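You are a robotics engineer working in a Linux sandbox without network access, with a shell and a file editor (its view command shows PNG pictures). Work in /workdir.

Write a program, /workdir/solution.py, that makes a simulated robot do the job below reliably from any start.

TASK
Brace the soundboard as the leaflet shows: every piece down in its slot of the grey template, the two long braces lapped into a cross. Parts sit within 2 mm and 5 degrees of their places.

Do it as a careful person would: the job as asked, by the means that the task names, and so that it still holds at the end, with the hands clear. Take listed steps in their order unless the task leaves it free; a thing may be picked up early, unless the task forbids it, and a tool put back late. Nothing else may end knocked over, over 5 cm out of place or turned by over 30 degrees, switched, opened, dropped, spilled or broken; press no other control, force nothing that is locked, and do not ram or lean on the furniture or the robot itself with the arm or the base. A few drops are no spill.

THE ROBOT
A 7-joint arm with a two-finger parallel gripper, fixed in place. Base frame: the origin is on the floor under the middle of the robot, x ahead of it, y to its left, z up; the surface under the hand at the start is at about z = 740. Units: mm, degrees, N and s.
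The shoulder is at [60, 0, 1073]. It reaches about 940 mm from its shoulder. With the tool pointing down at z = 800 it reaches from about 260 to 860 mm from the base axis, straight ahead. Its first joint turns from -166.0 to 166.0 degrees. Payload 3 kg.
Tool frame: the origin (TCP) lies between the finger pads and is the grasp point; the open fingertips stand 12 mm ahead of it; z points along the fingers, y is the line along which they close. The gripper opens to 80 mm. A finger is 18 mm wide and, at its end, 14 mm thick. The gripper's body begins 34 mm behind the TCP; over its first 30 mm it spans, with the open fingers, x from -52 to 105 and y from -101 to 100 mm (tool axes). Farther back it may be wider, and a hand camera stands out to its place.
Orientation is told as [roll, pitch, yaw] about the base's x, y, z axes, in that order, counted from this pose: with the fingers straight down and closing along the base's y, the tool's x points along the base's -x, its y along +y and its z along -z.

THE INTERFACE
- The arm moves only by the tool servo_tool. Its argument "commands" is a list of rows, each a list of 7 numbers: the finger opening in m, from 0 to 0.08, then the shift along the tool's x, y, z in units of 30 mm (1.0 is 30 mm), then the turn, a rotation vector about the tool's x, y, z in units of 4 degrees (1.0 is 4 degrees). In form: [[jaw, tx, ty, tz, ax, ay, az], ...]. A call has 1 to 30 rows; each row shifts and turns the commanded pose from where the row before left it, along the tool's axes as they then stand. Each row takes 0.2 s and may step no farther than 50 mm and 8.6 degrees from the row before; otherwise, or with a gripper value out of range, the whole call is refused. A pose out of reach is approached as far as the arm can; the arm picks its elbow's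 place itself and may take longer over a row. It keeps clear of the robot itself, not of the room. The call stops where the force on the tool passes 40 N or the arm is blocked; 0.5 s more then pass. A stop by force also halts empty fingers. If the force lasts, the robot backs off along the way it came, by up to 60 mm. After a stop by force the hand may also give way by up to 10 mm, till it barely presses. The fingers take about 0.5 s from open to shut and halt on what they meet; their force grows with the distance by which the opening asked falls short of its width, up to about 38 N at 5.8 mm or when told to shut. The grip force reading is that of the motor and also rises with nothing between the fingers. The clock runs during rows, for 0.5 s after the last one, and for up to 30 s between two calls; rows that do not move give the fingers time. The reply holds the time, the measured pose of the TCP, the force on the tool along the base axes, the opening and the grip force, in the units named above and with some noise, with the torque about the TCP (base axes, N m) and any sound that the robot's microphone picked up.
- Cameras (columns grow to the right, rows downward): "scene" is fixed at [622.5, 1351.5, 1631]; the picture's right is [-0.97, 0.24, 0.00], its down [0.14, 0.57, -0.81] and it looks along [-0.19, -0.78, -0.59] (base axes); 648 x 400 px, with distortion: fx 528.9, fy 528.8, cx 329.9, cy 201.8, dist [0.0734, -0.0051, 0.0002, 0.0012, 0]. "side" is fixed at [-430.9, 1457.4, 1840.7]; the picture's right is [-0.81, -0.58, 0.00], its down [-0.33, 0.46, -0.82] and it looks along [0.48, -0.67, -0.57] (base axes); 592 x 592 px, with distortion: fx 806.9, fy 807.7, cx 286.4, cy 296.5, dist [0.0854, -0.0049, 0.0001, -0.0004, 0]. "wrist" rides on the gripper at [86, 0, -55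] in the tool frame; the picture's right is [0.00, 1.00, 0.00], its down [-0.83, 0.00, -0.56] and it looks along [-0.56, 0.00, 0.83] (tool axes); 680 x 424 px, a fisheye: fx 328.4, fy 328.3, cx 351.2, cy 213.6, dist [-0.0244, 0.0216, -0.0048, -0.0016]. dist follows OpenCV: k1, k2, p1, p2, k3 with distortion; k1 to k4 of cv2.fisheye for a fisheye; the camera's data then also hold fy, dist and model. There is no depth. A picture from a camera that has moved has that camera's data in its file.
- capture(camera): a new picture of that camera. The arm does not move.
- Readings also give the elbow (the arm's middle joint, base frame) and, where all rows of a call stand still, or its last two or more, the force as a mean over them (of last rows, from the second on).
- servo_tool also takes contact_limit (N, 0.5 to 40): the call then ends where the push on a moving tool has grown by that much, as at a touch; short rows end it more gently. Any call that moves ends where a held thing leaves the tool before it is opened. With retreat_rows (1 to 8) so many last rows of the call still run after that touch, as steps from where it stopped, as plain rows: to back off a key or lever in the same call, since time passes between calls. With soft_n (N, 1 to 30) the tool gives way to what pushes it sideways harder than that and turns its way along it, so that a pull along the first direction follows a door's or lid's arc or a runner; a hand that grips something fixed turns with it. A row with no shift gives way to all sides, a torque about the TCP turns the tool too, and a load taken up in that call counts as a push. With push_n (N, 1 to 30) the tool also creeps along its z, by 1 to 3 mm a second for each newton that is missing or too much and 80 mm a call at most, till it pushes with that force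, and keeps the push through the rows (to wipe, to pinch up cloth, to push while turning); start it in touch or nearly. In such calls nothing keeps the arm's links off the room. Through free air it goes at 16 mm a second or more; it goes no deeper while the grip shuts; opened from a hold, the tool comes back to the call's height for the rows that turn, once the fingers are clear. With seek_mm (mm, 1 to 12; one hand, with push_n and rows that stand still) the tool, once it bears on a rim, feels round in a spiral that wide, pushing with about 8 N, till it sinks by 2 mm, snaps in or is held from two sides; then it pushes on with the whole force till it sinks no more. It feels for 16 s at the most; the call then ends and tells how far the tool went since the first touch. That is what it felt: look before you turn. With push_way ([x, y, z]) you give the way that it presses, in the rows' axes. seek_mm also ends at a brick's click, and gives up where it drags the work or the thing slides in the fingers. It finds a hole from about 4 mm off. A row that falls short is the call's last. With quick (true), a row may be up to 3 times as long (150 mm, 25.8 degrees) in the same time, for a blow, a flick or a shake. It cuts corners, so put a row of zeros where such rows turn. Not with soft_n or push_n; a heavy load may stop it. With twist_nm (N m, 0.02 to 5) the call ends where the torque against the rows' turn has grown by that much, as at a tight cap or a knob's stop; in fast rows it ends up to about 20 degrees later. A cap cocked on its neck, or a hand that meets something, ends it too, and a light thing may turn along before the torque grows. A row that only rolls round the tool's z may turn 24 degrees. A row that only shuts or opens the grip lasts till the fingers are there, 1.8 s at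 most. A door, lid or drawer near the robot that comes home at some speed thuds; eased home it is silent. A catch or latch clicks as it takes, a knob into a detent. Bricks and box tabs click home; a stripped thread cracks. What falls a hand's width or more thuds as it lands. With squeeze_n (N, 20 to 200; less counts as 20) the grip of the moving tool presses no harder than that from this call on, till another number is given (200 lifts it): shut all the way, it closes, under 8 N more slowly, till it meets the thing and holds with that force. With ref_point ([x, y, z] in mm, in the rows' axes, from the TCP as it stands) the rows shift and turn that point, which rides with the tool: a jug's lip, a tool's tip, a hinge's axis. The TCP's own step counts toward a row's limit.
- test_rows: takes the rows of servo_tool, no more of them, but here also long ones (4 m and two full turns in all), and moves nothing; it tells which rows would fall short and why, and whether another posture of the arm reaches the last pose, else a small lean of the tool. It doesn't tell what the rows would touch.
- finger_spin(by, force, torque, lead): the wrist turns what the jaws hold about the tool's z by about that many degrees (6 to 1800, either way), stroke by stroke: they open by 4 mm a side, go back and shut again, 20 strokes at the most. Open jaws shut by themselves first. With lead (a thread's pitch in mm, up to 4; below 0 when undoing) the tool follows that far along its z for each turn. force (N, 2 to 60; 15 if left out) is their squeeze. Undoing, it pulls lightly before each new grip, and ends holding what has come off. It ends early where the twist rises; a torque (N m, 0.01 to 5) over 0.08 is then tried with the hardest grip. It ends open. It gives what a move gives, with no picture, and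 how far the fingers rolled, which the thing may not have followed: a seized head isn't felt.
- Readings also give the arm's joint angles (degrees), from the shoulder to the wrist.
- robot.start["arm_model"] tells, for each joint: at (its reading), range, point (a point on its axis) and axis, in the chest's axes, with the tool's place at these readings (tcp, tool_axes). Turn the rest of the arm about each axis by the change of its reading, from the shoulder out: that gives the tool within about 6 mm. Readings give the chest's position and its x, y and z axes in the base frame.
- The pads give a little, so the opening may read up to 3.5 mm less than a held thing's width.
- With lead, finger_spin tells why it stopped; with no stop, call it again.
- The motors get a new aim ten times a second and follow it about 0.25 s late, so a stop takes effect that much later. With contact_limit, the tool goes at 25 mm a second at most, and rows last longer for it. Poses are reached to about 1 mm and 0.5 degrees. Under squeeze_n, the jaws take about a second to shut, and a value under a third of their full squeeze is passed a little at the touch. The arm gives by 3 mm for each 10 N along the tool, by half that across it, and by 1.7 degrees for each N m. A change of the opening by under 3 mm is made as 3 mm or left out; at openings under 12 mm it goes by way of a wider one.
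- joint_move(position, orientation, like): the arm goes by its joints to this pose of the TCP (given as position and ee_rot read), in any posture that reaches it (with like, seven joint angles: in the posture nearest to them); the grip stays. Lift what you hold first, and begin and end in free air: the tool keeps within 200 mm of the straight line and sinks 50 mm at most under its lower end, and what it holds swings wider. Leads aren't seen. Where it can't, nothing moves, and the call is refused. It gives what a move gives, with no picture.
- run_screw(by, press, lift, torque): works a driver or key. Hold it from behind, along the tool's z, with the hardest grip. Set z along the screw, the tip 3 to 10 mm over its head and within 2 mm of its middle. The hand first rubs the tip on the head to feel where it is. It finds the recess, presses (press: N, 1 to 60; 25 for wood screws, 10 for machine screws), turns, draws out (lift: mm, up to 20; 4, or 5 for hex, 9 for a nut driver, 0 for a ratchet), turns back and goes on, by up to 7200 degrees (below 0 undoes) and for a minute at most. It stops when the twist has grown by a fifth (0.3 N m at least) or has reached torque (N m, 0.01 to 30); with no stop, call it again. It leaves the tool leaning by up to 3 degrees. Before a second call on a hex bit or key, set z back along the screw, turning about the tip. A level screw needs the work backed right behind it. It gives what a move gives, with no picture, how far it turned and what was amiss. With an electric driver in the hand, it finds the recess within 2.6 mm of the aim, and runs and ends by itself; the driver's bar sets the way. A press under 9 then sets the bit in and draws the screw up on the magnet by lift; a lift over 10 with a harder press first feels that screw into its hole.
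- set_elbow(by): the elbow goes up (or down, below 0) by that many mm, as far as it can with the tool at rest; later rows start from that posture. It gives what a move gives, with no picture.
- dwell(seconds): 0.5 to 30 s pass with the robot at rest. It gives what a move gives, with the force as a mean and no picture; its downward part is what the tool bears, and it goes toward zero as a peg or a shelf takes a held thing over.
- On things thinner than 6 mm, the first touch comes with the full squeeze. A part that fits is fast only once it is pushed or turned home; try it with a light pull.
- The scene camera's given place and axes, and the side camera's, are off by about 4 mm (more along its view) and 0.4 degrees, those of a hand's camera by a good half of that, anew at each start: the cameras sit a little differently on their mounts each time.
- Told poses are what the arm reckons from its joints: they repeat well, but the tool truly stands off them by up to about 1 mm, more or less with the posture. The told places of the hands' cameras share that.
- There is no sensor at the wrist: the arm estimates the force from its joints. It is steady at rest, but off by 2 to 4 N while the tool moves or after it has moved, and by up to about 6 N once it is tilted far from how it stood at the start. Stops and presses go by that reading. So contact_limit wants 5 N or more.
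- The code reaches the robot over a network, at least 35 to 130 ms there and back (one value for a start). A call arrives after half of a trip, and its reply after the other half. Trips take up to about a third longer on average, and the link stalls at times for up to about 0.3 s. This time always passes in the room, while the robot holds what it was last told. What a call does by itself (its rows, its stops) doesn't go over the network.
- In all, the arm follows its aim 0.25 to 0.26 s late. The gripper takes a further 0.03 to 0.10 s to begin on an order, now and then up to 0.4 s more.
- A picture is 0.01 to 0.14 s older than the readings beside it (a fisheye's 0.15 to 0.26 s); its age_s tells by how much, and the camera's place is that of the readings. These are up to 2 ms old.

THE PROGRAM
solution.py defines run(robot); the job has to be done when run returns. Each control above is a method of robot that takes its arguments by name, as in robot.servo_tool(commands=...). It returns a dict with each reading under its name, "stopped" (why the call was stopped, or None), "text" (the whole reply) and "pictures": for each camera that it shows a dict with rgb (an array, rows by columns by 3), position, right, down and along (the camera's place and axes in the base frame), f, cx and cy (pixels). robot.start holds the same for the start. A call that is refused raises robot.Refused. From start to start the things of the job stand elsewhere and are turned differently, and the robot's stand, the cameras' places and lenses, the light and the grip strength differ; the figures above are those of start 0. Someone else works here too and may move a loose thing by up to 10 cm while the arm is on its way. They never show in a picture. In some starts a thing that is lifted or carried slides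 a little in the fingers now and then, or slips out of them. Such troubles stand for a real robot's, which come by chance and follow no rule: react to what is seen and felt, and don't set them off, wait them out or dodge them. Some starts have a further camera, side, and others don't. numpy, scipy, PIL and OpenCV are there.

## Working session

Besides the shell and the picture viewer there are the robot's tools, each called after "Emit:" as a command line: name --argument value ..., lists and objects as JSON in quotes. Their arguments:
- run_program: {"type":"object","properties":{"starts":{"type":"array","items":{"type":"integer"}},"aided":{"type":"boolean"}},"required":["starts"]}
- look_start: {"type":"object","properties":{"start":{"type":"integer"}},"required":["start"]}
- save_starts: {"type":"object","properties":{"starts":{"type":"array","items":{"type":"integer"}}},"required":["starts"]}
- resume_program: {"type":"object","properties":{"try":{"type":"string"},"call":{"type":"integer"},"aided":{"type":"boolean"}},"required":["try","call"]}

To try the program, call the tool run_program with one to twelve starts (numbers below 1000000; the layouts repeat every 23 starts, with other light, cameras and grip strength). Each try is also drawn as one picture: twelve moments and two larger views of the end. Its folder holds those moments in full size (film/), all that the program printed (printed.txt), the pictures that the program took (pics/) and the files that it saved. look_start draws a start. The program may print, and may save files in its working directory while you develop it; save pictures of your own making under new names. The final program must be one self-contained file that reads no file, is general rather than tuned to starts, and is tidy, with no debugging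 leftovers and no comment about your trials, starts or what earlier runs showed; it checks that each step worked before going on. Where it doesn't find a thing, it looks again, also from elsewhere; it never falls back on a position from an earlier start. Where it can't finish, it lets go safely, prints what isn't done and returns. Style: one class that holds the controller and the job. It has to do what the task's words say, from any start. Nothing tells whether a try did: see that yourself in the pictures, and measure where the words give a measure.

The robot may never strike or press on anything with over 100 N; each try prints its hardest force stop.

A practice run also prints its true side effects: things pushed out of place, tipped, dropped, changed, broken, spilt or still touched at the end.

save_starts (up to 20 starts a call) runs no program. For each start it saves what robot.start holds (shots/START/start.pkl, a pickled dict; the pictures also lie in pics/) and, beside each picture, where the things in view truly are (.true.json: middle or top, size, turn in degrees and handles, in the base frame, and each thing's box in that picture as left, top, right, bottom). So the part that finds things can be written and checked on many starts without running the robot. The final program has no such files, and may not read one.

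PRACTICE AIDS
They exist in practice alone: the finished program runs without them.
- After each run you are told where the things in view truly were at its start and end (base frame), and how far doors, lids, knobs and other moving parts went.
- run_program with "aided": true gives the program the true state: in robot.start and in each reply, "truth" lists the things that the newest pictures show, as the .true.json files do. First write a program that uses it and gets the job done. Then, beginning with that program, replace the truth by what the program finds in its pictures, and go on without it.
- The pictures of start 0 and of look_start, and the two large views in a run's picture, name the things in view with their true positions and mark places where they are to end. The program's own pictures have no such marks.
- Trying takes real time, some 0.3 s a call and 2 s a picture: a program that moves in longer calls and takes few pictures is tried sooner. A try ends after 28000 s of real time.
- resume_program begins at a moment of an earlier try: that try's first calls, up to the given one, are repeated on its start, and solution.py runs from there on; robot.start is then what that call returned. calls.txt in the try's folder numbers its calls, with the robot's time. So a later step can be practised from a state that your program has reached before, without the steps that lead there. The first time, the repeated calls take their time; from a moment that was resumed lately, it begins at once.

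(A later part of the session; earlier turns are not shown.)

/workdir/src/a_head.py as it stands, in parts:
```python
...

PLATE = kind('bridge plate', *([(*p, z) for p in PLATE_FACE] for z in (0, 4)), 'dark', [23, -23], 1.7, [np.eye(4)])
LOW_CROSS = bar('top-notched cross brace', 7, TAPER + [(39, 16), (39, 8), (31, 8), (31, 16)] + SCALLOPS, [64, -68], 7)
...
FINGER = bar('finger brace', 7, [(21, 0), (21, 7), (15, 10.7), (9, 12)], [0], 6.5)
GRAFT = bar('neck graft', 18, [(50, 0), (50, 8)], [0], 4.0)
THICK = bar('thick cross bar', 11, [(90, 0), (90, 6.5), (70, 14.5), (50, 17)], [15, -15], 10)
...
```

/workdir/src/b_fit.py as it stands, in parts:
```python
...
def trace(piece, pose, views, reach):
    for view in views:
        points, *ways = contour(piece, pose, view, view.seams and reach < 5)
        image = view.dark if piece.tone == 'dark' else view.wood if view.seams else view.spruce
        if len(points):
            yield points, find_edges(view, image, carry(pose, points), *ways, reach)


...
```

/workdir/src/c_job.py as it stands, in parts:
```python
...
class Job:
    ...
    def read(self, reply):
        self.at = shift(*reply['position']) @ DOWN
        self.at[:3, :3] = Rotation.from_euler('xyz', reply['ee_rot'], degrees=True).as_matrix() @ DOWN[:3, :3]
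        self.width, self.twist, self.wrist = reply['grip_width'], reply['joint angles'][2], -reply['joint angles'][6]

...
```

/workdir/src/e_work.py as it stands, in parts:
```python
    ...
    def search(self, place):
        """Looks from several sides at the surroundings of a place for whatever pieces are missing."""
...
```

View /workdir/view/a.png

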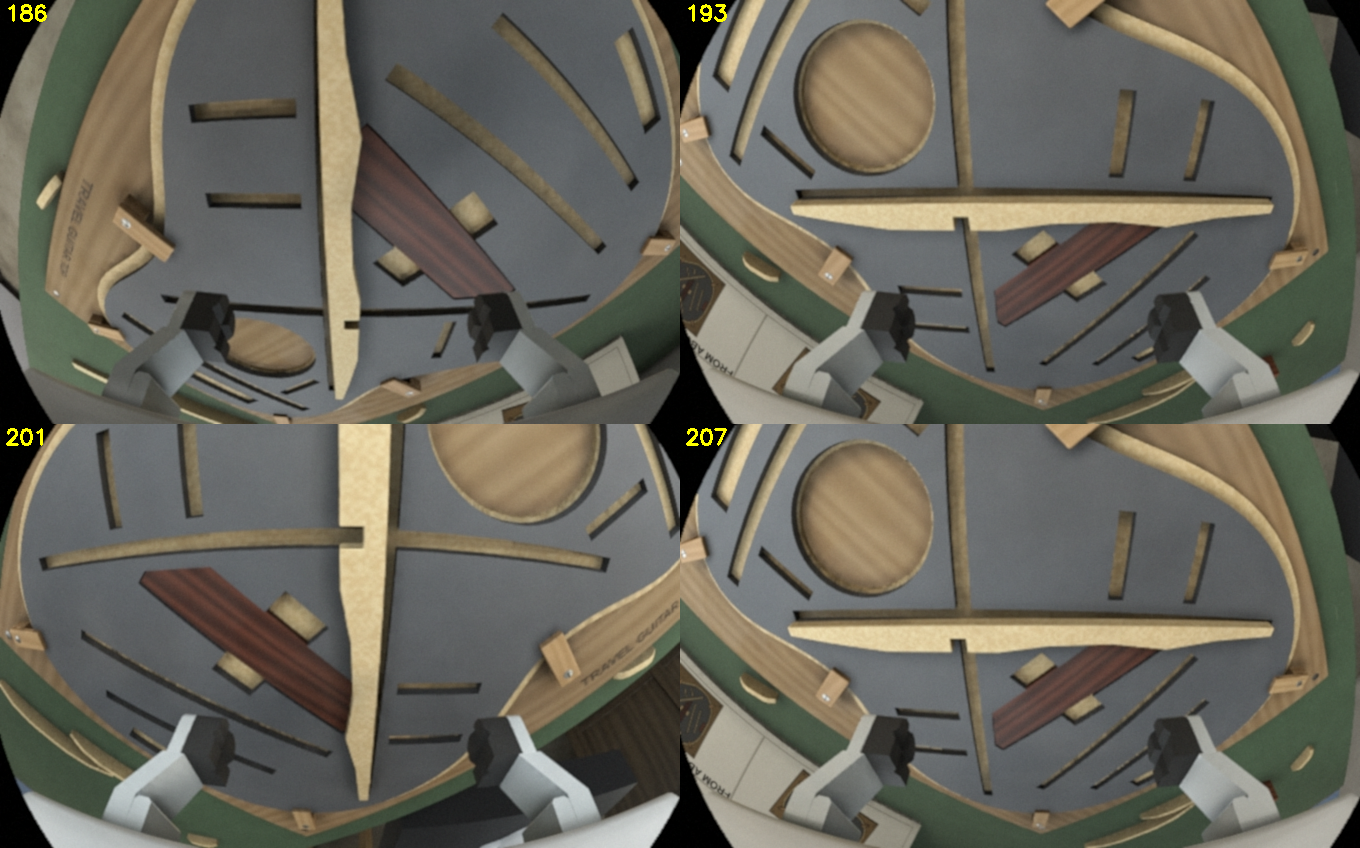

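```bash
cd /workdir; t(){ awk -v a=$2 -v b=$3 '$1>=a && $1<=b' runs/$1/trace.txt | grep -v -E " trim|missing|find_pieces|inspect|roll_over|in slot" | cut -c1-130 | sed 's/bridge plate/P/; s/neck graft/G/'; echo; }; t 046_start329 71 150;  t 046_start322 777 850; python3 - <<'E'
import glob,re,numpy as np,collections
D=collections.defaultdict(list)
for f in glob.glob('/workdir/runs/04[45]*/trace.txt'):
    L=open(f).read().split('\n')
    for i,l in enumerate(L):
        if ' ends ' in l and 'True' in L[i+1]:
            v=[float(x) for x in re.findall(r'-?\d+\.?\d*',l.split('ends')[1])]; D[L[i-1].split('inspect ')[1].split('(')[0]].append(v[:4]+[float(re.search(r'\)(\d\.\d+)',L[i-1]).group(1))])
for k,v in D.items(): v=np.array(v); print(k,len(v),v[:,:2].min(),v[:,:2].max(),abs(v[:,3]).max(),v[:,4].min())
E
```

```text
71 DROP P -5.0
71 attempt TROUBLE the P slipped (test)
81 recover -> None
83    side P(399.6 315.7 758.5 -131.9)0.77 [ 0.   -0.12  0.99]
85    side P(399.3 315.3 758.0 -132.4)0.71 [-0.01 -0.21  0.98]
85    ends [3.53 2.52] [-0.36 -4.46] 12.53
87    pressed 2.5 [-1.2, -1.6, 8.0]
88    stop: stopped in row 18: the force on the tool passed its limit at 40 N (the readings are from a z=774.2 w=80.1 [1.7, 2.2, -
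88    rubbed 2.2 [1.7, 2.2, -0.3]
91    side P(402.3 313.8 758.2 -133.4)0.81 [ 0.  -0.1  1. ]
93    side P(401.7 313.8 758.7 -132.8)0.72 [-0.01 -0.1   0.99]
93 any_grasp P(401.7 313.8 758.7 -132.8)0.72 . -> None
93 any_grasp P(401.7 313.8 758.7 -132.8)0.72 . -> None
95    along [-0.34  0.22  0.04] 0.01 0.61 dz None
98    drag [28.65  8.89  0.  ] [ 42.39 469.3  774.5   34.76   4.59  -3.8 ] [3.9, 1.7, 0.9]
99    dragged [-1.9, 3.4, 2.1]
100 drag_clear P(430.8 322.8 758.7 -132.8)0.72 . . -> True
102    side P(414.2 314.9 770.3 -132.1)0.43 [-0.  0.  1.]
104    side P(423.6 324.4 770.8 47.9)0.17 [ 0. -0.  1.]
116    ends [7.87 1.94] [ 0.82 -0.81] 2.67
118    pressed 2.6 [-1.4, -1.3, 11.7]
120    rubbed 2.3 [3.2, -3.8, 10.0]
124    side P(401.7 312.2 757.9 -132.8)0.73 [-0.03 -0.08  1.  ]
126    side P(401.9 313.1 758.6 -133.6)0.75 [-0.01 -0.1   1.  ]
126 any_grasp P(401.9 313.1 758.6 -133.6)0.75 . -> None
126 any_grasp P(401.9 313.1 758.6 -133.6)0.75 . -> None
128    along [ 0.35 -0.29 -0.01] 0.62 0.78 dz None
134    drag [ 21.72 -20.69   0.  ] [ 42.48 464.52 774.4  -10.33   5.8    1.  ] [-0.3, 0.8, 5.6]
135    stop: stopped in row 12: the force on the tool changed by as much as was asked; the commanded po z=772.9 w=0.0 [-1.6, 3.3, 
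135    dragged [-1.6, 3.3, -0.5]
136 drag_clear P(423.2 292.4 758.6 -133.0)0.75 . . -> True
138    side P(434.2 302.6 760.0 -135.2)0.10 [-0. -0.  1.]
148    side P(402.5 311.5 757.5 -134.8)0.58 [0.01 0.16 0.99]
150    ends [1.85 1.7 ] [0.31 0.23] 0.08

777 DROP G 2.5
777 attempt TROUBLE the G slipped (test)
794 recover -> None
797    side G(405.7 54.0 757.5 0.4)0.78 [-0.   -0.4   0.92]
800    side G(405.5 53.2 758.5 0.4)0.59 [-0.   -0.41  0.91]
800    ends [3.77 3.42] [-0.18 -4.72] 24.17
803    side G(406.1 54.2 757.3 0.9)0.79 [-0.01 -0.39  0.92]
806    side G(405.5 53.2 758.6 0.5)0.57 [ 0.   -0.41  0.91]
806 any_grasp G(405.5 53.2 758.6 0.5)0.57 . -> None
806 any_grasp G(405.5 53.2 758.6 0.5)0.57 . -> None
809    along [ 0.22  1.38 -0.8 ] -0.15 0.95 dz None
812    stop: stopped in row 6: the force on the tool changed by as much as was asked; the commanded pos z=776.4 w=0.0 [-0.5, 1.0, 
812    drag [-0.26 30.    0.  ] [  9.94 355.74 776.4   65.27  -6.16  22.75] [-0.5, 1.0, 2.9]
813    dragged [0.4, -1.6, 2.0]
814 drag_clear G(405.4 84.1 757.3 0.4)0.57 . . -> True
817    side 0 0.0
832    side G(405.4 53.2 757.6 0.6)0.79 [ 0.01 -0.33  0.94]
835    side G(405.5 52.9 758.0 0.1)0.76 [ 0.   -0.44  0.9 ]
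835    ends [3.1  3.19] [-0.19 -5.01] 26.26
838    side G(405.7 52.9 757.4 -0.6)0.76 [-0.01 -0.34  0.94]
841    side G(405.6 52.8 758.0 0.1)0.75 [ 0.   -0.44  0.9 ]
841 any_grasp G(405.6 52.8 758.0 0.1)0.75 . -> None
841 any_grasp G(405.6 52.8 758.0 0.1)0.75 . -> None
844    along [-0.07  0.44  0.13] 0.0 0.77 dz None
847    drag [  0.05 -30.     0.  ] [ 10.33 351.39 776.    79.82  -0.19  26.2 ] [-4.1, 2.8, 9.6]
848    stop: stopped in row 4: the force on the tool passed its limit at 40 N (the readings are from af z=776.7 w=0.0 [-0.2, 1.2, 
848    dragged [-0.2, 1.2, 1.8]
849 drag_clear G(405.5 23.3 758.0 0.1)0.75 . . -> True

top-notched cross brace 19 -0.33 0.6 0.38 0.91
bottom-notched cross brace 19 -0.45 0.84 0.49 0.91
long tone bar 19 -0.16 0.64 0.31 0.91
short tone bar 19 -0.41 0.62 0.45 0.91
finger brace 115 -0.81 0.42 0.43 0.8
neck graft 33 -1.03 0.42 0.56 0.94
thick cross bar 19 -0.35 1.07 0.78 0.9
tail block 24 -1.54 0.28 1.07 0.85
```

```bash
cd /workdir; ls; wc -l src/*.py; cat dev/build.sh; cat dev/exp18.py
```

```text
__pycache__
dev
pics
runs
shots
solution.py
src
start0
view
  437 src/a_head.py
  249 src/b_fit.py
  282 src/c_job.py
  227 src/d_where.py
  525 src/e_work.py
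   52 src/z_dev.py
 1772 total
#!/bin/sh
cd /workdir
if [ "$1" = final ]; then cat src/[a-y]_*.py | grep -v '#DEV$' > solution.py; else cat src/[a-z]_*.py $1 > solution.py; fi
python3 -m py_compile solution.py && wc -l solution.py
def DEV(j):
    """drops each piece once on the way into its slot"""
    rng=np.random.default_rng(int(abs(j.at[0,3]*100+j.at[1,3]*10))+SEED); armed=[0]; insert=Job.insert
    def dropping(self,seat):
        if not armed[0]: return insert(self,seat)
        armed[0]-=1; p=self.held.piece
        y=rng.choice([1,-1])*rng.choice([.8,1.5,2.5,3.5,5,8]); goal=seat@shift(rng.normal(0,1.5),y,rng.uniform(8,21))@turn(z=rng.normal(0,100/p.length)*rng.choice([0,1,1,2]))@inv(self.grip)
        part=line(self.aim,goal,8)+[goal]*int(rng.integers(0,3)); part+=[goal]*3; steps=[inv(a)@b for a,b in zip([self.aim]+part,part)]
        rows=[[(0 if i<len(part)-3 else self.width+14)/1000,*(s[:3,3]/30).tolist(),*(rotvec(s)/4).tolist()] for i,s in enumerate(steps)]
        self.read(self.robot.servo_tool(commands=rows)); self.resync(); self.send(line(self.aim,shift(z=25)@self.aim,8)) if 0 else 0
        held,self.held=self.held,None; self.jaw=self.width; self.send(line(self.aim,shift(z=30)@self.aim,8)); self.set_jaw(0); self.held=held
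        note('DROP',p.name,y)
        raise RuntimeError(f'the {p.name} slipped (test)')
    Job.insert=dropping
    j.persist(j.get_bearings, lambda: j.bench is not None, 3, None)
    for i in ORDER:
        armed[0]=1; n=len(REC.log)
        try: j.persist(lambda: j.attempt(i), lambda: i in j.seated, 10, 'no')
        except RuntimeError as e:
            print('FAILED',i,n,e); note('FAILED',i); armed[0]=False
            if i<2: return
            j.recover()
            if j.held: j.lay_down(j.parking_place(i))
SEED=0; ORDER=range(14)
```

```bash
cd /workdir; cat src/e_work.py
```

```text
    # ------------------------------------------------------------ finding one piece

    def forget(self, thing):
        self.loose = [other for other in self.loose if other is not thing]

    def open_view(self, view, thing=None, slots=True):
        """The view without all that is known, but for this thing and the slot that it lies in."""
        index = self.slot_at(thing) if thing else None
        slots = [i for i in range(len(STEPS)) if i != index and slots and (thing is None or thing.piece.tone == 'pale')]
        shapes = self.known_shapes(view, self.things(thing), slots)
        view.seams = index is None and not self.held
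        view.floor = 0.0 if index is None else self.slot(index)[2, 3] + min(SLOT_DEPTH, thing.piece.height - 1)
        return masked(view, shapes + (self.rims(view) if index is None or thing.piece.tone == 'pale' else []))

    def search(self, place):
        """Looks from several sides at the surroundings of a place for whatever pieces are missing."""
        self.jaw = 80.0
        point = np.r_[place[:2], self.table]
        bearing, height = polar(shift(*point) @ DOWN)[0], 130 - self.chance(30)
        wrists = np.array([-90, 0, 90, 180] if self.wrist < 45 else [180, 90, 0, -90]) - 15 + self.chance(25)
        poses = [self.vantage(point, [bearing + wrist], height) for wrist in wrists]
        views = [self.look(pose) for pose in poses if pose is not None]
        if views:
            self.find_pieces(views, point, 240)

    def choose(self, index):
        """The loose piece for a step: one that was dropped on the board, else the nearest that stands upright."""
        piece, slot = STEPS[index][0], self.slot(index)
        for offset in (None, 0, 12):
            if offset is not None:
                self.loose = []
                self.find_pieces(self.survey(offset), self.board[:3, 3], 720)
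                for place in self.drops[::-1]:
                    if self.is_missing(piece):
                        self.search(place)
            suitable = [thing for thing in self.loose if thing.piece is piece]
            if suitable:
                return min(suitable, key=lambda thing: norm((thing.pose - slot)[:2, 3]) + self.chance(300)
                           + 2000 * (middle_of(thing)[2] < self.table + 12))
        raise RuntimeError(f'no {piece.name} was found')

    def inspect(self, thing):
        """Looks at a loose piece from its side to learn how it lies. Gives the views if it is there.

        Unless it lies plainly on the mat or in a slot, it is looked at from elsewhere too.
        """
        piece, middle, index = thing.piece, middle_of(thing), self.slot_at(thing)
        streak = middle[:2], thing.pose[:2, 0] / norm(thing.pose[:2, 0]), piece.length
        self.jaw, yaw, views, found = 80.0, heading(thing.pose), [], SimpleNamespace(score=0.0)
        for aside in (90, 120):
            pose = self.vantage(middle, [yaw + aside, yaw - aside], 42 + piece.length / 9, 32 if index is None else 0)
            if pose is None:
                break
            yaw = heading(pose @ DOWN)
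            views.append(self.open_view(self.look(pose), thing))
            found = SimpleNamespace(score=0.0) if index is None else self.fit_in_slot(index, views)
            note('   in slot', brief(found)) if found.score else 0  #DEV
            if found.score > 0.68:
                break
            found = max(found, self.identify(streak, [piece], views, self.floors(thing)), key=lambda fit: fit.score)
            note('   side', brief(found) if found.score else 0, found.score and found.pose[2, :3])  #DEV
            plain = found.score > 0.8 and found.level and found.level < self.board[2, 3] + BASE_TOP
            if plain or found.score < 0.15:
                break
        if found.score < 0.55:
            self.forget(thing)
            return None
        vars(thing).update(vars(found))
        if index is None and self.look_alike(piece) is not piece:
            self.tell_apart(thing, views[0])
        return views

    def tell_apart(self, thing, view):
        """Swaps the names of the cross braces unless this one's notch is where its name says."""
        piece, twin = thing.piece, self.look_alike(thing.piece)
        self.trust = min(self.trust, 0.3) + notch_on_top(thing.pose, view) * (1 if piece is LOW_CROSS else -1)
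        note('   trust', self.trust)  #DEV
        if self.trust < 0:
            self.trust = -self.trust
            for other in self.loose:
                other.piece = twin if other is thing else piece if other.piece is twin else other.piece
            raise RuntimeError('the cross braces were not told apart')

    # ------------------------------------------------------------ planning

    def seat_for(self, index, grip, walls):
        """The piece's pose in its slot that the hand can reach with this grip, if any."""
        seats = [self.slot(index) @ twin for twin in STEPS[index][0].twins]
        seats = [seat for seat in seats if workable(shift(z=15) @ seat @ inv(grip), 40, walls, 0)]
        return min(seats, key=lambda seat: self.effort(seat @ inv(grip)), default=None)

    def usual_grasp(self, index, pose, floor, walls):
        """A grasp with which a piece can go straight into its slot, if any: the camera looks at its nearer end."""
        piece, grasps = STEPS[index][0], []
        for x, flip in [(x, flip) for x in piece.holds for flip in ([0, 180] if x == 0 else [180 * (x > 0)])]:
            grip = inv(shift(x, 0, piece.tips + 12) @ turn(z=flip) @ DOWN)
            tool, seat = pose @ inv(grip), self.seat_for(index, grip, walls)
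            if seat is not None and pose[2, 2] > 0.99 and workable(tool, piece.width + 7, floor, 0.3):
                cost = self.effort(tool) + 10 * strain(seat @ inv(grip)) + self.chance(200)
                grasps.append(SimpleNamespace(tool=tool, axis=1, opening=piece.width + 7, cost=cost))
        return min(grasps, key=lambda grasp: grasp.cost, default=None)

    def any_grasp(self, thing, floor):
        """The least awkward grasp that gets hold of a piece where the usual ones do not."""
        leans = [(turn(z=flip) @ turn(roll, pitch), 1.2 * abs(roll) + 0.4 * abs(pitch))
                 for flip in (0, 180) for roll in range(-27, 28, 3) for pitch in range(-40, 41, 5)]
        options = [(hold.cost + cost + self.chance(8), hold, lean) for hold in holds_on(thing) for lean, cost in leans]
        bodies, best = {}, SimpleNamespace(cost=np.inf)
        for cost, hold, lean in sorted(options, key=lambda option: option[0]):
            tool = hold.frame @ lean @ shift(z=12) @ DOWN
            if cost > best.cost or not in_reach(tool, 725):
                continue
            opening = max(round(hold.span) + 5.5, 12.5)
            if opening not in bodies:
                bodies[opening] = np.vstack([hand_points(opening), hand_points(opening - 6)])
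            body = bodies[opening]
            deepest = hold.height - 2.5 + hold.span / 2 * abs(lean[2, 1]) + 4 * (thing.level is None)
            tool = tool @ shift(z=min((clearance(tool, body, floor) - 1.2) / -tool[2, 2], deepest))
            faces = between_jaws(thing.piece, inv(tool) @ thing.pose, hold.axis)
            bite = 0 if faces is None else min(12 - face[:, 2].min() for face in faces)
            if bite < 2 or not in_reach(tool, 716):
                continue
            cost += 60 / min(bite, hold.height) + max(stretch(tool) - 708, 0) + strain(tool) / 3
            if cost < best.cost and min(clearance(tool @ shift(z=-z), body, floor) for z in (0, 8, 25)) > 0.7:
                best = SimpleNamespace(tool=tool, axis=hold.axis, opening=opening, cost=cost,
                                       shallow=bite < min(3, hold.height / 2))
        return best if best.cost < np.inf else None

    def chance(self, size):
        """Noise for a cost once a step has failed, so that it is not tried the same way over and over."""
        return self.dice.uniform(0, size) if self.restless else 0.0

    def parking_place(self, index):
        """A bare place on the mat nearby where the held piece can be laid, stood up and taken with a usual grasp."""
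        piece, now = self.held.piece, self.aim @ self.grip
        rest = nearest_rest(piece, self.held.pose)
        floor, walls, body = self.terrain(self.things(), 6), self.terrain([]), hand_points(self.width + 7)
        half = np.array([piece.length / 2 + 12, piece.width / 2 + 24 + (piece.height / 2 + 8) * (rest[2, 2] < 0.5)])
        room = ground(-half, half + 1, 0, 4).reshape(-1, 3)
        places = ground(now[:2, 3] - 720, now[:2, 3] + 720, self.table, 24).reshape(-1, 3)
        places = [place for place in places if 300 < norm((place - SHOULDER)[:2]) < 720 and self.is_bare(place[None])]
        options = itertools.product(places, range(-180, 180, 15))
        for place, spin in sorted(options, key=lambda o: norm(o[0] - now[:3, 3]) + 1.5 * abs(o[1])):
            pose = shift(*place) @ turn(z=heading(now) + spin)
            points, tool = carry(pose, room), pose @ rest @ inv(self.grip)
            if self.is_bare(points) and floor(points).max() < self.table + 1 and in_reach(tool) and strain(tool) < 15:
                over_mat = carry(tool, body)[:, 2].min() - self.table
                if clearance(tool, body, floor) > over_mat - 0.5 and self.usual_grasp(index, pose, floor, walls):
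                    return shift(z=max(-over_mat, 0)) @ pose @ rest
        raise RuntimeError(f'there is no room to lay the {piece.name} down')

    def hover_pose(self, seat):
        """Where to hold the piece for a look at it and its slot: where the camera sees it against plain template."""
        piece, toe = self.held.piece, np.sign(self.grip[0, 0])
        points = piece.points[carry(self.grip, piece.points)[:, 0] > 5]
        weights = 1 + 8 * (points[:, 0] * toe > piece.length / 2 - 0.5)
        poses = [seat @ shift(toe * x, side * (piece.width + y), 21)
                 for x in (0, 10, 20) for y in (7, 12, 17) for side in (1, -1)]
        local = inv(self.board) @ np.array(poses)
        eyes = np.array([carry(pose @ inv(self.grip), CAMERA) for pose in local])[:, None]
        rays = np.array([carry(pose, points) for pose in local]) - eyes
        scores = bareness(eyes - rays * eyes[..., 2:] / rays[..., 2:]) @ weights / weights.sum()
        scores += [self.chance(1) - 0.03 * norm((pose - seat)[:2, 3]) for pose in poses]
        return poses[scores.argmax()] @ inv(self.grip)

    # ------------------------------------------------------------ handling

    def sight(self, thing, tool, views, floor):
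        """Takes a last look at a piece from behind this tool pose, and gives the pose as it has to be then."""
        piece, grip = thing.piece, inv(tool) @ thing.pose
        self.jaw = 80.0
        back = next((z for z in (38, 50, 65) if clearance(tool @ shift(z=-z), hand_points(80), floor) > 5), 80)
        view = self.open_view(self.look(tool @ shift(z=-back)), thing)
        spread = [3, 3, 0.3, 0.03, 0.03, 2] if thing.level else [3, 3, 3, 3, 3, 2]
        pose = fit_piece(piece, thing.pose, [view] + views, spread)
        pose = fit_piece(piece, pose, [view], [0.5, 1, 0.05, 0.02, 0.02, 0.5], (4, 2, 2))
        note('   along', (inv(thing.pose) @ pose)[:3, 3], heading(inv(thing.pose) @ pose), agreement(piece, pose, [view]), 'dz', thing.level and pose[2, 3] - thing.level)  #DEV
        if agreement(piece, pose, [view]) < 0.5:
            raise RuntimeError(f'the {piece.name} does not lie as it seemed to')
        thing.pose = at_height(pose, 0.3 * pose[2, 3] + 0.7 * thing.level) if thing.level else pose
        return thing.pose @ inv(grip)

    def pick(self, thing, grasp, views, floor):
        piece, tool = thing.piece, self.sight(thing, grasp.tool, views, floor)
        self.set_jaw(grasp.opening)
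        above = tool @ shift(z=-piece.height - 3)
        self.move(line(self.aim, above, 12))
        self.trim(above, np.zeros(3), (1.2, 0.7, 2))
        if self.send(line(self.aim, self.aim @ inv(above) @ tool, 3), contact_limit=10):
            raise RuntimeError(f'the fingers met something on the way to the {piece.name}')
        self.trim(tool, np.zeros(3), (1.5, 1.0, 0.3 if piece.height < 10 else 0.6))
        self.set_jaw(0)
        grip, width = squeezed(piece, inv(self.at) @ thing.pose, grasp.axis)
        note('   width', self.width, width, 'axis', grasp.axis, polar(self.at))  #DEV
        if abs(self.width - width + 1) > 2.5:
            raise RuntimeError(f'the fingers did not close on the {piece.name}')
        self.forget(thing)
        self.held, self.grip = thing, grip
        self.move(line(self.aim, shift(z=14) @ self.aim, 6))

    def let_go(self):
        """Takes the load off the fingers, opens them a little and draws them away."""
        piece, self.held = self.held.piece, None
        self.send(line(self.aim, at_height(self.aim, self.at[2, 3] + 0.7), 2))
        self.set_jaw(max(self.width + 6, 12.5))
        self.move(line(self.aim, self.aim @ shift(z=-piece.height - 12), 6))

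    def lay_down(self, pose):
        """Lowers the held piece onto this place until it bears."""
        thing, tool = self.held, pose @ inv(self.grip)
        self.travel(shift(z=16) @ tool)
        self.send(line(self.aim, shift(z=-1.5) @ tool, 2) + [shift(z=-1.5) @ tool])
        thing.pose = at_height(pose, self.table + nearest_rest(thing.piece, pose)[2, 3])
        self.let_go()
        self.loose.append(thing)

    def roll_over(self, thing, views, floor):
        """Rolls a piece from its back onto its side, or from there onto its underside. Tells whether there was room.

        One leaning fingertip presses on an upper edge, draws it over the edge below and sinks: the piece swings round.
        """
        piece, up = thing.piece, np.round(thing.pose[2, :3])
        size, depth = (piece.height, piece.width) if up[2] else (piece.width, piece.height)
        jaw, scatter = size + depth + 6, self.chance(0.1) - self.chance(0.1)
        if up @ thing.pose[2, :3] < 0.99 or norm(up) > 1:
            return False

        def lower_edge(inward):
            frame = np.eye(4)
            frame[:3, :3] = np.c_[np.cross(inward, up), inward, up]
            return shift(z=piece.height / 2) @ frame @ shift(0, -depth / 2, -size / 2)

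        def stations(pose, way):
            inset = (0.28 + way.lean / 75 + scatter) * min(size, depth)
            top = size + inset * np.tan(np.radians(way.lean))
            path = [(inset, top + 2.5, way.lean), (inset, top - 1.7, way.lean), (-0.4 * size, size - 1.7, way.lean),
                    (-0.5 * size, 0.8 * inset, 0)]
            return [pose @ way.edge @ shift(way.x, y, z) @ turn(roll) @ shift(0, jaw / 2, 12) @ turn(z=way.flip) @ DOWN
                    for y, z, roll in path]

        places = np.arange(0, piece.length / 2 - 15, 15)
        ways = [SimpleNamespace(edge=lower_edge(inward), x=x, flip=flip, lean=lean)
                for inward in ([(0, 1, 0), (0, -1, 0)] if up[2] else [(0, 0, 1)])
< truncated lines 245-247 >
...not ways:
            return False
        way = min(ways, key=lambda way: self.effort(stations(thing.pose, way)[0]) + 5 * abs(way.x) - 40 * way.lean
                  + self.chance(300))
        self.sight(thing, shift(z=size) @ stations(thing.pose, way)[-1], views, floor)
        self.set_jaw(jaw)
        jaw, edge = self.width, thing.pose @ way.edge
        start = stations(thing.pose, way)[0]
        self.move(line(self.aim, shift(z=12) @ start, 8) + line(shift(z=12) @ start, start, 6))
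        self.trim(start, np.array([0, 0, 12]), (2, 0.4, 0.4))
        stages = stations(shift(*(self.aim - start)[:3, 3]) @ thing.pose, way)
        self.send(path_through(stages, piece.width / 2))
        note('   rolled', way.lean, carry(inv(edge) @ self.at, (0, 0, 12)) - [0, jaw / 2, 0], REC.log[-1][2]['force'])  #DEV
        away = shift(*edge[:3, 1] * -2) @ self.aim
        self.move(line(self.aim, away, 1) + line(away, shift(z=max(size, depth) + 12) @ away, 6))
        thing.pose = edge @ shift(y=0.6 * size) @ turn(90) @ inv(way.edge)
        return True

    def drag_clear(self, thing, views, floor):
        """Presses on a hemmed-in piece with the shut fingers and draws it to more room. Tells whether it could."""
        piece, frame = thing.piece, shift(*middle_of(thing)) @ turn(z=heading(thing.pose))
        half, topples = np.array([piece.length / 2 + 22, 30]), thing.pose[2, 2] > 0.7 and piece.height > piece.width
        room, spine = carry(frame, ground(-half, half + 1, 0, 3).reshape(-1, 3)), spine_of(thing)

        def crowding(angle):
            way = (frame @ turn(z=angle))[:3, 0] * 30
            crowded = np.mean([floor(room + way * share) > room[:, 2] - 2 for share in (0.3, 0.6, 1)])
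            crowded += np.mean([(floor(spine + way * share) > spine[:, 2]).any() for share in (0.2, 0.4, 0.6, 0.8, 1)])
            crowded += 0.1 * (np.ptp(floor(spine + way)) > 3) + 0.15 * topples * abs(np.sin(np.radians(angle)))
            return crowded + self.overboard(shift(*way) @ frame) + self.chance(0.1), way

        way = min(map(crowding, range(0, 360, 30)), key=lambda option: option[0])[1]
        tools = [(hold.cost + abs(pitch) / 4 + abs(edge) / 3,
                  hold.frame @ turn(z=yaw) @ turn(y=pitch) @ shift(edge, 0, 12) @ DOWN)
                 for hold in holds_on(thing) for yaw in range(0, 360, 15)
                 for pitch, edge in ((0, 0), (0, 6), (20, -9), (-20, 9))]
        tools.sort(key=lambda option: option[0] + self.effort(option[1]) / 50 + self.chance(3))
        tool = next((tool for _, tool in tools
                     if all(workable(shift(*way * share) @ tool, 0, floor, -1) for share in (0, 0.3, 0.6, 1))), None)
        if tool is None:
            return False
        tool = self.sight(thing, tool, views, floor)
        self.set_jaw(0)
        above = tool @ shift(z=-8)
        self.move(line(self.aim, above, 10))
        self.trim(above, np.zeros(3), (1, 1, 0.4))
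        self.send(line(self.aim, self.aim @ shift(z=8), 2), contact_limit=12)
        note('   drag', way, polar(self.at), REC.log[-1][2]['force'])  #DEV
        self.send(line(self.aim, shift(*way) @ self.aim, 3), contact_limit=20)
        note('   dragged', REC.log[-1][2]['force'])  #DEV
        self.move(line(self.aim, self.aim @ shift(z=-25), 6))
        thing.pose = shift(*way) @ thing.pose
        return True

    def aim_at_slot(self, index, seat):
        """Holds the piece beside its slot and measures both in one picture. Gives the seat, or None if it slid."""
        piece = self.held.piece
        view = self.look(self.hover_pose(seat))
        held = SimpleNamespace(piece=piece, pose=self.at @ self.grip)
        open_view = self.open_view(view)
        pose = fit_piece(piece, held.pose, [open_view], [4, 1, 2, 0.3, 2, 1], (16, 10, 6, 3, 2))
        toe = np.array([np.sign(self.grip[0, 0]) * piece.length / 2, 0, 3])
        slide = inv(held.pose) @ pose
        note('   in hand', carry(slide, toe) - toe, rotvec(slide), agreement(piece, pose, [open_view]))  #DEV
        if norm(carry(slide, toe) - toe) > 2.8 or norm(rotvec(slide)) > 2.8:
            return None
        held.pose = fit_piece(piece, held.pose, [open_view], [1, 1, 0.05, 0.05, 0.03, 1], (6, 4, 2, 2))
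        if agreement(piece, held.pose, [open_view]) < 0.5:
            return None
        self.grip = inv(self.at) @ held.pose
        shapes = [shape for thing in self.things() + [held] for shape in outlines(thing.piece, thing.pose, view)]
        view = masked(view, shapes, 3)
        others = [i for i in self.empty_slots() if i != index]
        board, _ = fit_slots(view, self.board, [index] + others, [1.5, 1.5, 0.3, 0.05, 0.05, 0.4], (8, 5, 3))
        board, share = fit_slots(view, board, [index], [0.3, 0.3, 0.01, 0.01, 0.01, 0.1], (3, 2, 2))
        note('   grip', self.grip[:3, 3], 'slot', (inv(seat) @ board @ inv(self.board) @ seat)[:3, 3], heading(inv(self.board) @ board), share)  #DEV
        if share < 0.15 and not self.restless:
            raise RuntimeError(f'the slot of the {piece.name} was not made out')
        return board @ inv(self.board) @ seat

    def insert(self, seat):
        """Dips the piece's nearer end into the slot, slides it up to the slot's end and lowers the rest after it.

        The lapped brace has no play lengthwise and goes straight down. Tells whether the piece went in.
        """
        piece = self.held.piece
        lapped = piece is HIGH_CROSS
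        toe = np.sign(self.grip[0, 0]) * piece.length / 2
        give = 0 if lapped else np.sign(toe)
        back = give * (2.4 if piece is PLATE else 1.4)
        tilt = np.sign(toe) * max(np.degrees(3.5 / piece.length), 1.0 if lapped else 1.3, 4 * (piece is PLATE))
        bottom = max(0, SLOT_DEPTH + 12 - self.grip[2, 3])          # the fingertips may meet the template first
        above = SLOT_DEPTH + 2 + 3 * lapped
        guide = carry(self.grip, (LAP + (toe - LAP) / 3 if lapped else toe, 0, 0))

        def tool(x, y, z, tilted):
            return seat @ shift(x + toe, y, z) @ turn(y=tilt * tilted) @ shift(-toe) @ inv(self.grip)

        self.move(line(self.aim, tool(0, 0, 21, 0), 8))
        tries = [(0, 0), (0, 0.5), (0, -0.5), (0.7, 0), (-0.7, 0), (0, 0), (0.7, 0.5), (-0.7, -0.5), (0.7, -0.5),
                 (-0.7, 0.5), (0, 1.0), (0, -1.0), (1.4, 0), (-1.4, 0)]
        for x, y in tries:
            start = tool(x - back, y, above, 1)
            self.move(line(self.aim, start, 5), contact_limit=14)
            self.trim(start, guide, (0.22 if lapped else 0.6, 0.17, 0.7))
            offset = shift(*(self.aim - start)[:3, 3])
            stages = [self.aim] + [offset @ stage for stage in (
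                tool(x - back, y, 2, 1), tool(x + 0.9 * give, y, 2, 1), tool(x + 0.9 * give, y, bottom, 0),
                tool(x + 0.3 * give, y, bottom - 1.5, 0))]
            self.send(path_through(stages, 1.5) + stages[-1:], contact_limit=14)
            height = carry(inv(seat) @ self.at, self.grip[:3, 3] * [0, 0, 1])[2]
            note('   tap', x, y, height - bottom, (inv(seat) @ self.at @ self.grip)[:2, 3], rotvec(inv(seat) @ self.at @ self.grip), REC.log[-1][2]['force'])  #DEV
            if height < bottom + 0.42 * (SLOT_DEPTH - bottom):
                return True
            self.move(line(self.aim, shift(z=above + 2 - height) @ self.aim, 4))
        return False

    def rub_home(self, thing):
        """Presses both ends of the plate with the open fingertips, and rubs it into its slot if it rides on the rim.

        Tells whether the fingertips then rest on the template.
        """
        slot = self.slot(0)
        level = min((slot @ shift(z=SLOT_DEPTH + 12) @ turn(z=yaw) @ DOWN for yaw in (90, -90)), key=self.effort)
        pressed = shift(z=-1.5) @ level
        self.travel(shift(z=16) @ level)
        self.send(line(self.aim, pressed, 2.5) + [pressed] * 2)
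        note('   pressed', self.at[2, 3] - level[2, 3], REC.log[-1][2]['force'])  #DEV
        if self.at[2, 3] > level[2, 3] + 1.5:
            home = shift(*(slot - thing.pose)[:2, 3]) @ pressed
            spiral = [shift(a / 5 * np.cos(a), a / 5 * np.sin(a)) @ home for a in np.arange(0, 19, 0.5)]
            self.send(line(pressed, home, 1) + spiral + line(spiral[-1], pressed, 1), contact_limit=22)
            note('   rubbed', self.at[2, 3] - level[2, 3], REC.log[-1][2]['force'])  #DEV
        flush = self.at[2, 3] < level[2, 3] + 1.5
        self.move(line(self.aim, shift(z=20) @ self.aim, 6))
        return flush

    def confirm(self, index, thing):
        """Looks at a piece, and counts it as seated if it lies square in the slot with both ends down."""
        piece, slot = thing.piece, self.slot(index)
        if not self.inspect(thing) or self.slot_at(thing) != index:
            return False
        local = inv(slot) @ thing.pose
        askew = min(norm(rotvec(local @ twin)) for twin in piece.twins)
        ends = carry(local, rectangle(piece.length, 0))[:, 2]
        note('   ends', ends[:2], local[:2, 3], askew)  #DEV
        if piece is PLATE:
            down = askew < 20 and self.rub_home(thing)
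        else:
            down = askew < 4 and ends.max() < 2.5 and norm(local[:2, 3]) < 1.9
        if down:
            self.forget(thing)
            self.seated[index] = SimpleNamespace(piece=piece, pose=slot)
        return down

    def check(self, index):
        """Looks whether a slot has its piece; one that rides on the rim is noted as loose."""
        self.seated.pop(index, None)
        thing = SimpleNamespace(piece=STEPS[index][0], pose=self.slot(index))
        self.loose.append(thing)
        return self.confirm(index, thing)

    def recover(self):
        """Frees the hand after a trouble, and looks for a piece that it lost."""
        lost = (self.at @ self.grip)[:3, 3] if self.held and self.width < 3 else None
        if lost is not None:
            self.held = None
        if not self.held:
            self.set_jaw(max(self.width + 5, self.jaw, 12.5))
        self.send(line(self.aim, shift(z=30) @ self.aim, 8) + [shift(z=30) @ self.aim])
        self.resync()
        if abs(self.twist) > 80:
            self.unwind()
        if lost is not None:
            self.drops.append(lost)
            self.search(lost)

    # ------------------------------------------------------------ the steps

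    def attempt(self, index):
        """Brings a step's piece one stage nearer to its slot."""
        if self.held:
            self.lay_down(self.parking_place(index))
        if self.restless and self.is_missing(STEPS[index][0]) and self.check(index):
            return
        thing = self.choose(index)
        if self.slot_at(thing) == index and self.confirm(index, thing):
            return
        views = self.inspect(thing)
        if views is None:
            self.refuted.append(middle_of(thing))
            self.search(middle_of(thing))
            return
        others = self.things(thing)
        roomy, tight, walls = self.terrain(others, 2.4), self.terrain(others, 1), self.terrain([])
        floor = tight if self.chance(1) > 0.5 else roomy
        if thing.pose[2, 2] < 0.7 and self.roll_over(thing, views, floor):
            return
        usual = self.usual_grasp(index, thing.pose, floor, walls) if thing.level or thing.piece.height > 10 else None
        grasp = usual or self.any_grasp(thing, floor) or self.any_grasp(thing, tight)
        if not usual and (grasp is None or grasp.shallow) and self.drag_clear(thing, views, tight):
            return
        if grasp is None:
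            raise RuntimeError(f'the {thing.piece.name} lies where the hand cannot take it')
        self.pick(thing, grasp, views, floor)
        seat = self.seat_for(index, self.grip, walls) if usual else None
        if seat is not None:
            seat = self.aim_at_slot(index, seat)
        if seat is not None and self.insert(seat):
            self.let_go()
            if not self.check(index) and self.is_missing(thing.piece):
                self.search(seat[:3, 3])
                self.restless = True

    def persist(self, step, done, tries, trouble):
        """Repeats a step until it is done, freeing the hand after each trouble."""
        upset = self.restless = False
        for count in range(tries):
            if done():
                return
            self.restless = self.restless or upset or count > 2
            try:
                if upset:
                    self.recover()
                upset = False
                step()
            except (RuntimeError, ValueError) as error:         # a fit with nothing to go on raises ValueError
                trouble, upset = error, True
        if not done():
            raise RuntimeError(trouble)

    def seat_pieces(self):
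        for index in self.empty_slots():
            trouble = f'the {STEPS[index][0].name} did not go into its slot'
            self.persist(lambda: self.attempt(index), lambda: index in self.seated, 24, trouble)

    def review(self):
        """Looks over the whole board, and closely at each piece that does not show clearly in its slot."""
        self.jaw = 80.0
        facing = heading(self.aim @ DOWN)
        poses = [self.vantage(carry(self.board, (x, 0, 0)), [facing], 150, 25) for x in (-110, 70)]
        views = [self.look(pose) for pose in poses if pose is not None]
        for index, thing in sorted(self.seated.items())[1:]:          # the sunken plate cannot have been dislodged
            del self.seated[index]
            scores = [agreement(thing.piece, thing.pose, [self.open_view(view, thing)]) for view in views]
            note('   review', index, np.array(scores))  #DEV
            self.seated[index] = thing
            if max(scores, default=0) < 0.55:
                self.check(index)

    def withdraw(self):
        """Puts down whatever the hand still holds and takes it clear of the work."""
        with suppress(RuntimeError):
            self.recover()
            if self.held:
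                self.lay_down(self.parking_place(self.empty_slots()[0]))
        with suppress(RuntimeError):
            if self.held:
                self.send(line(self.aim, at_height(self.aim, self.table), 4), contact_limit=8)
                self.let_go()
        with suppress(RuntimeError):
            bearing, radius, _, wrist, _, _ = polar(self.aim, self.wrist)
            self.travel(unpolar(bearing, min(radius, 520), self.table + 260, np.clip(wrist, -90, 160)))

    def run(self):
        try:
            self.persist(self.get_bearings, lambda: self.bench is not None, 3, None)
            self.seat_pieces()
            with suppress(RuntimeError):
                self.review()
            self.seat_pieces()
        except RuntimeError as error:
            left = ', '.join(STEPS[index][0].name for index in self.empty_slots())
            print(f'Not finished: {error}. Not in their slots: {left}.')
        self.withdraw()


def run(robot):
    Job(robot).run()
```

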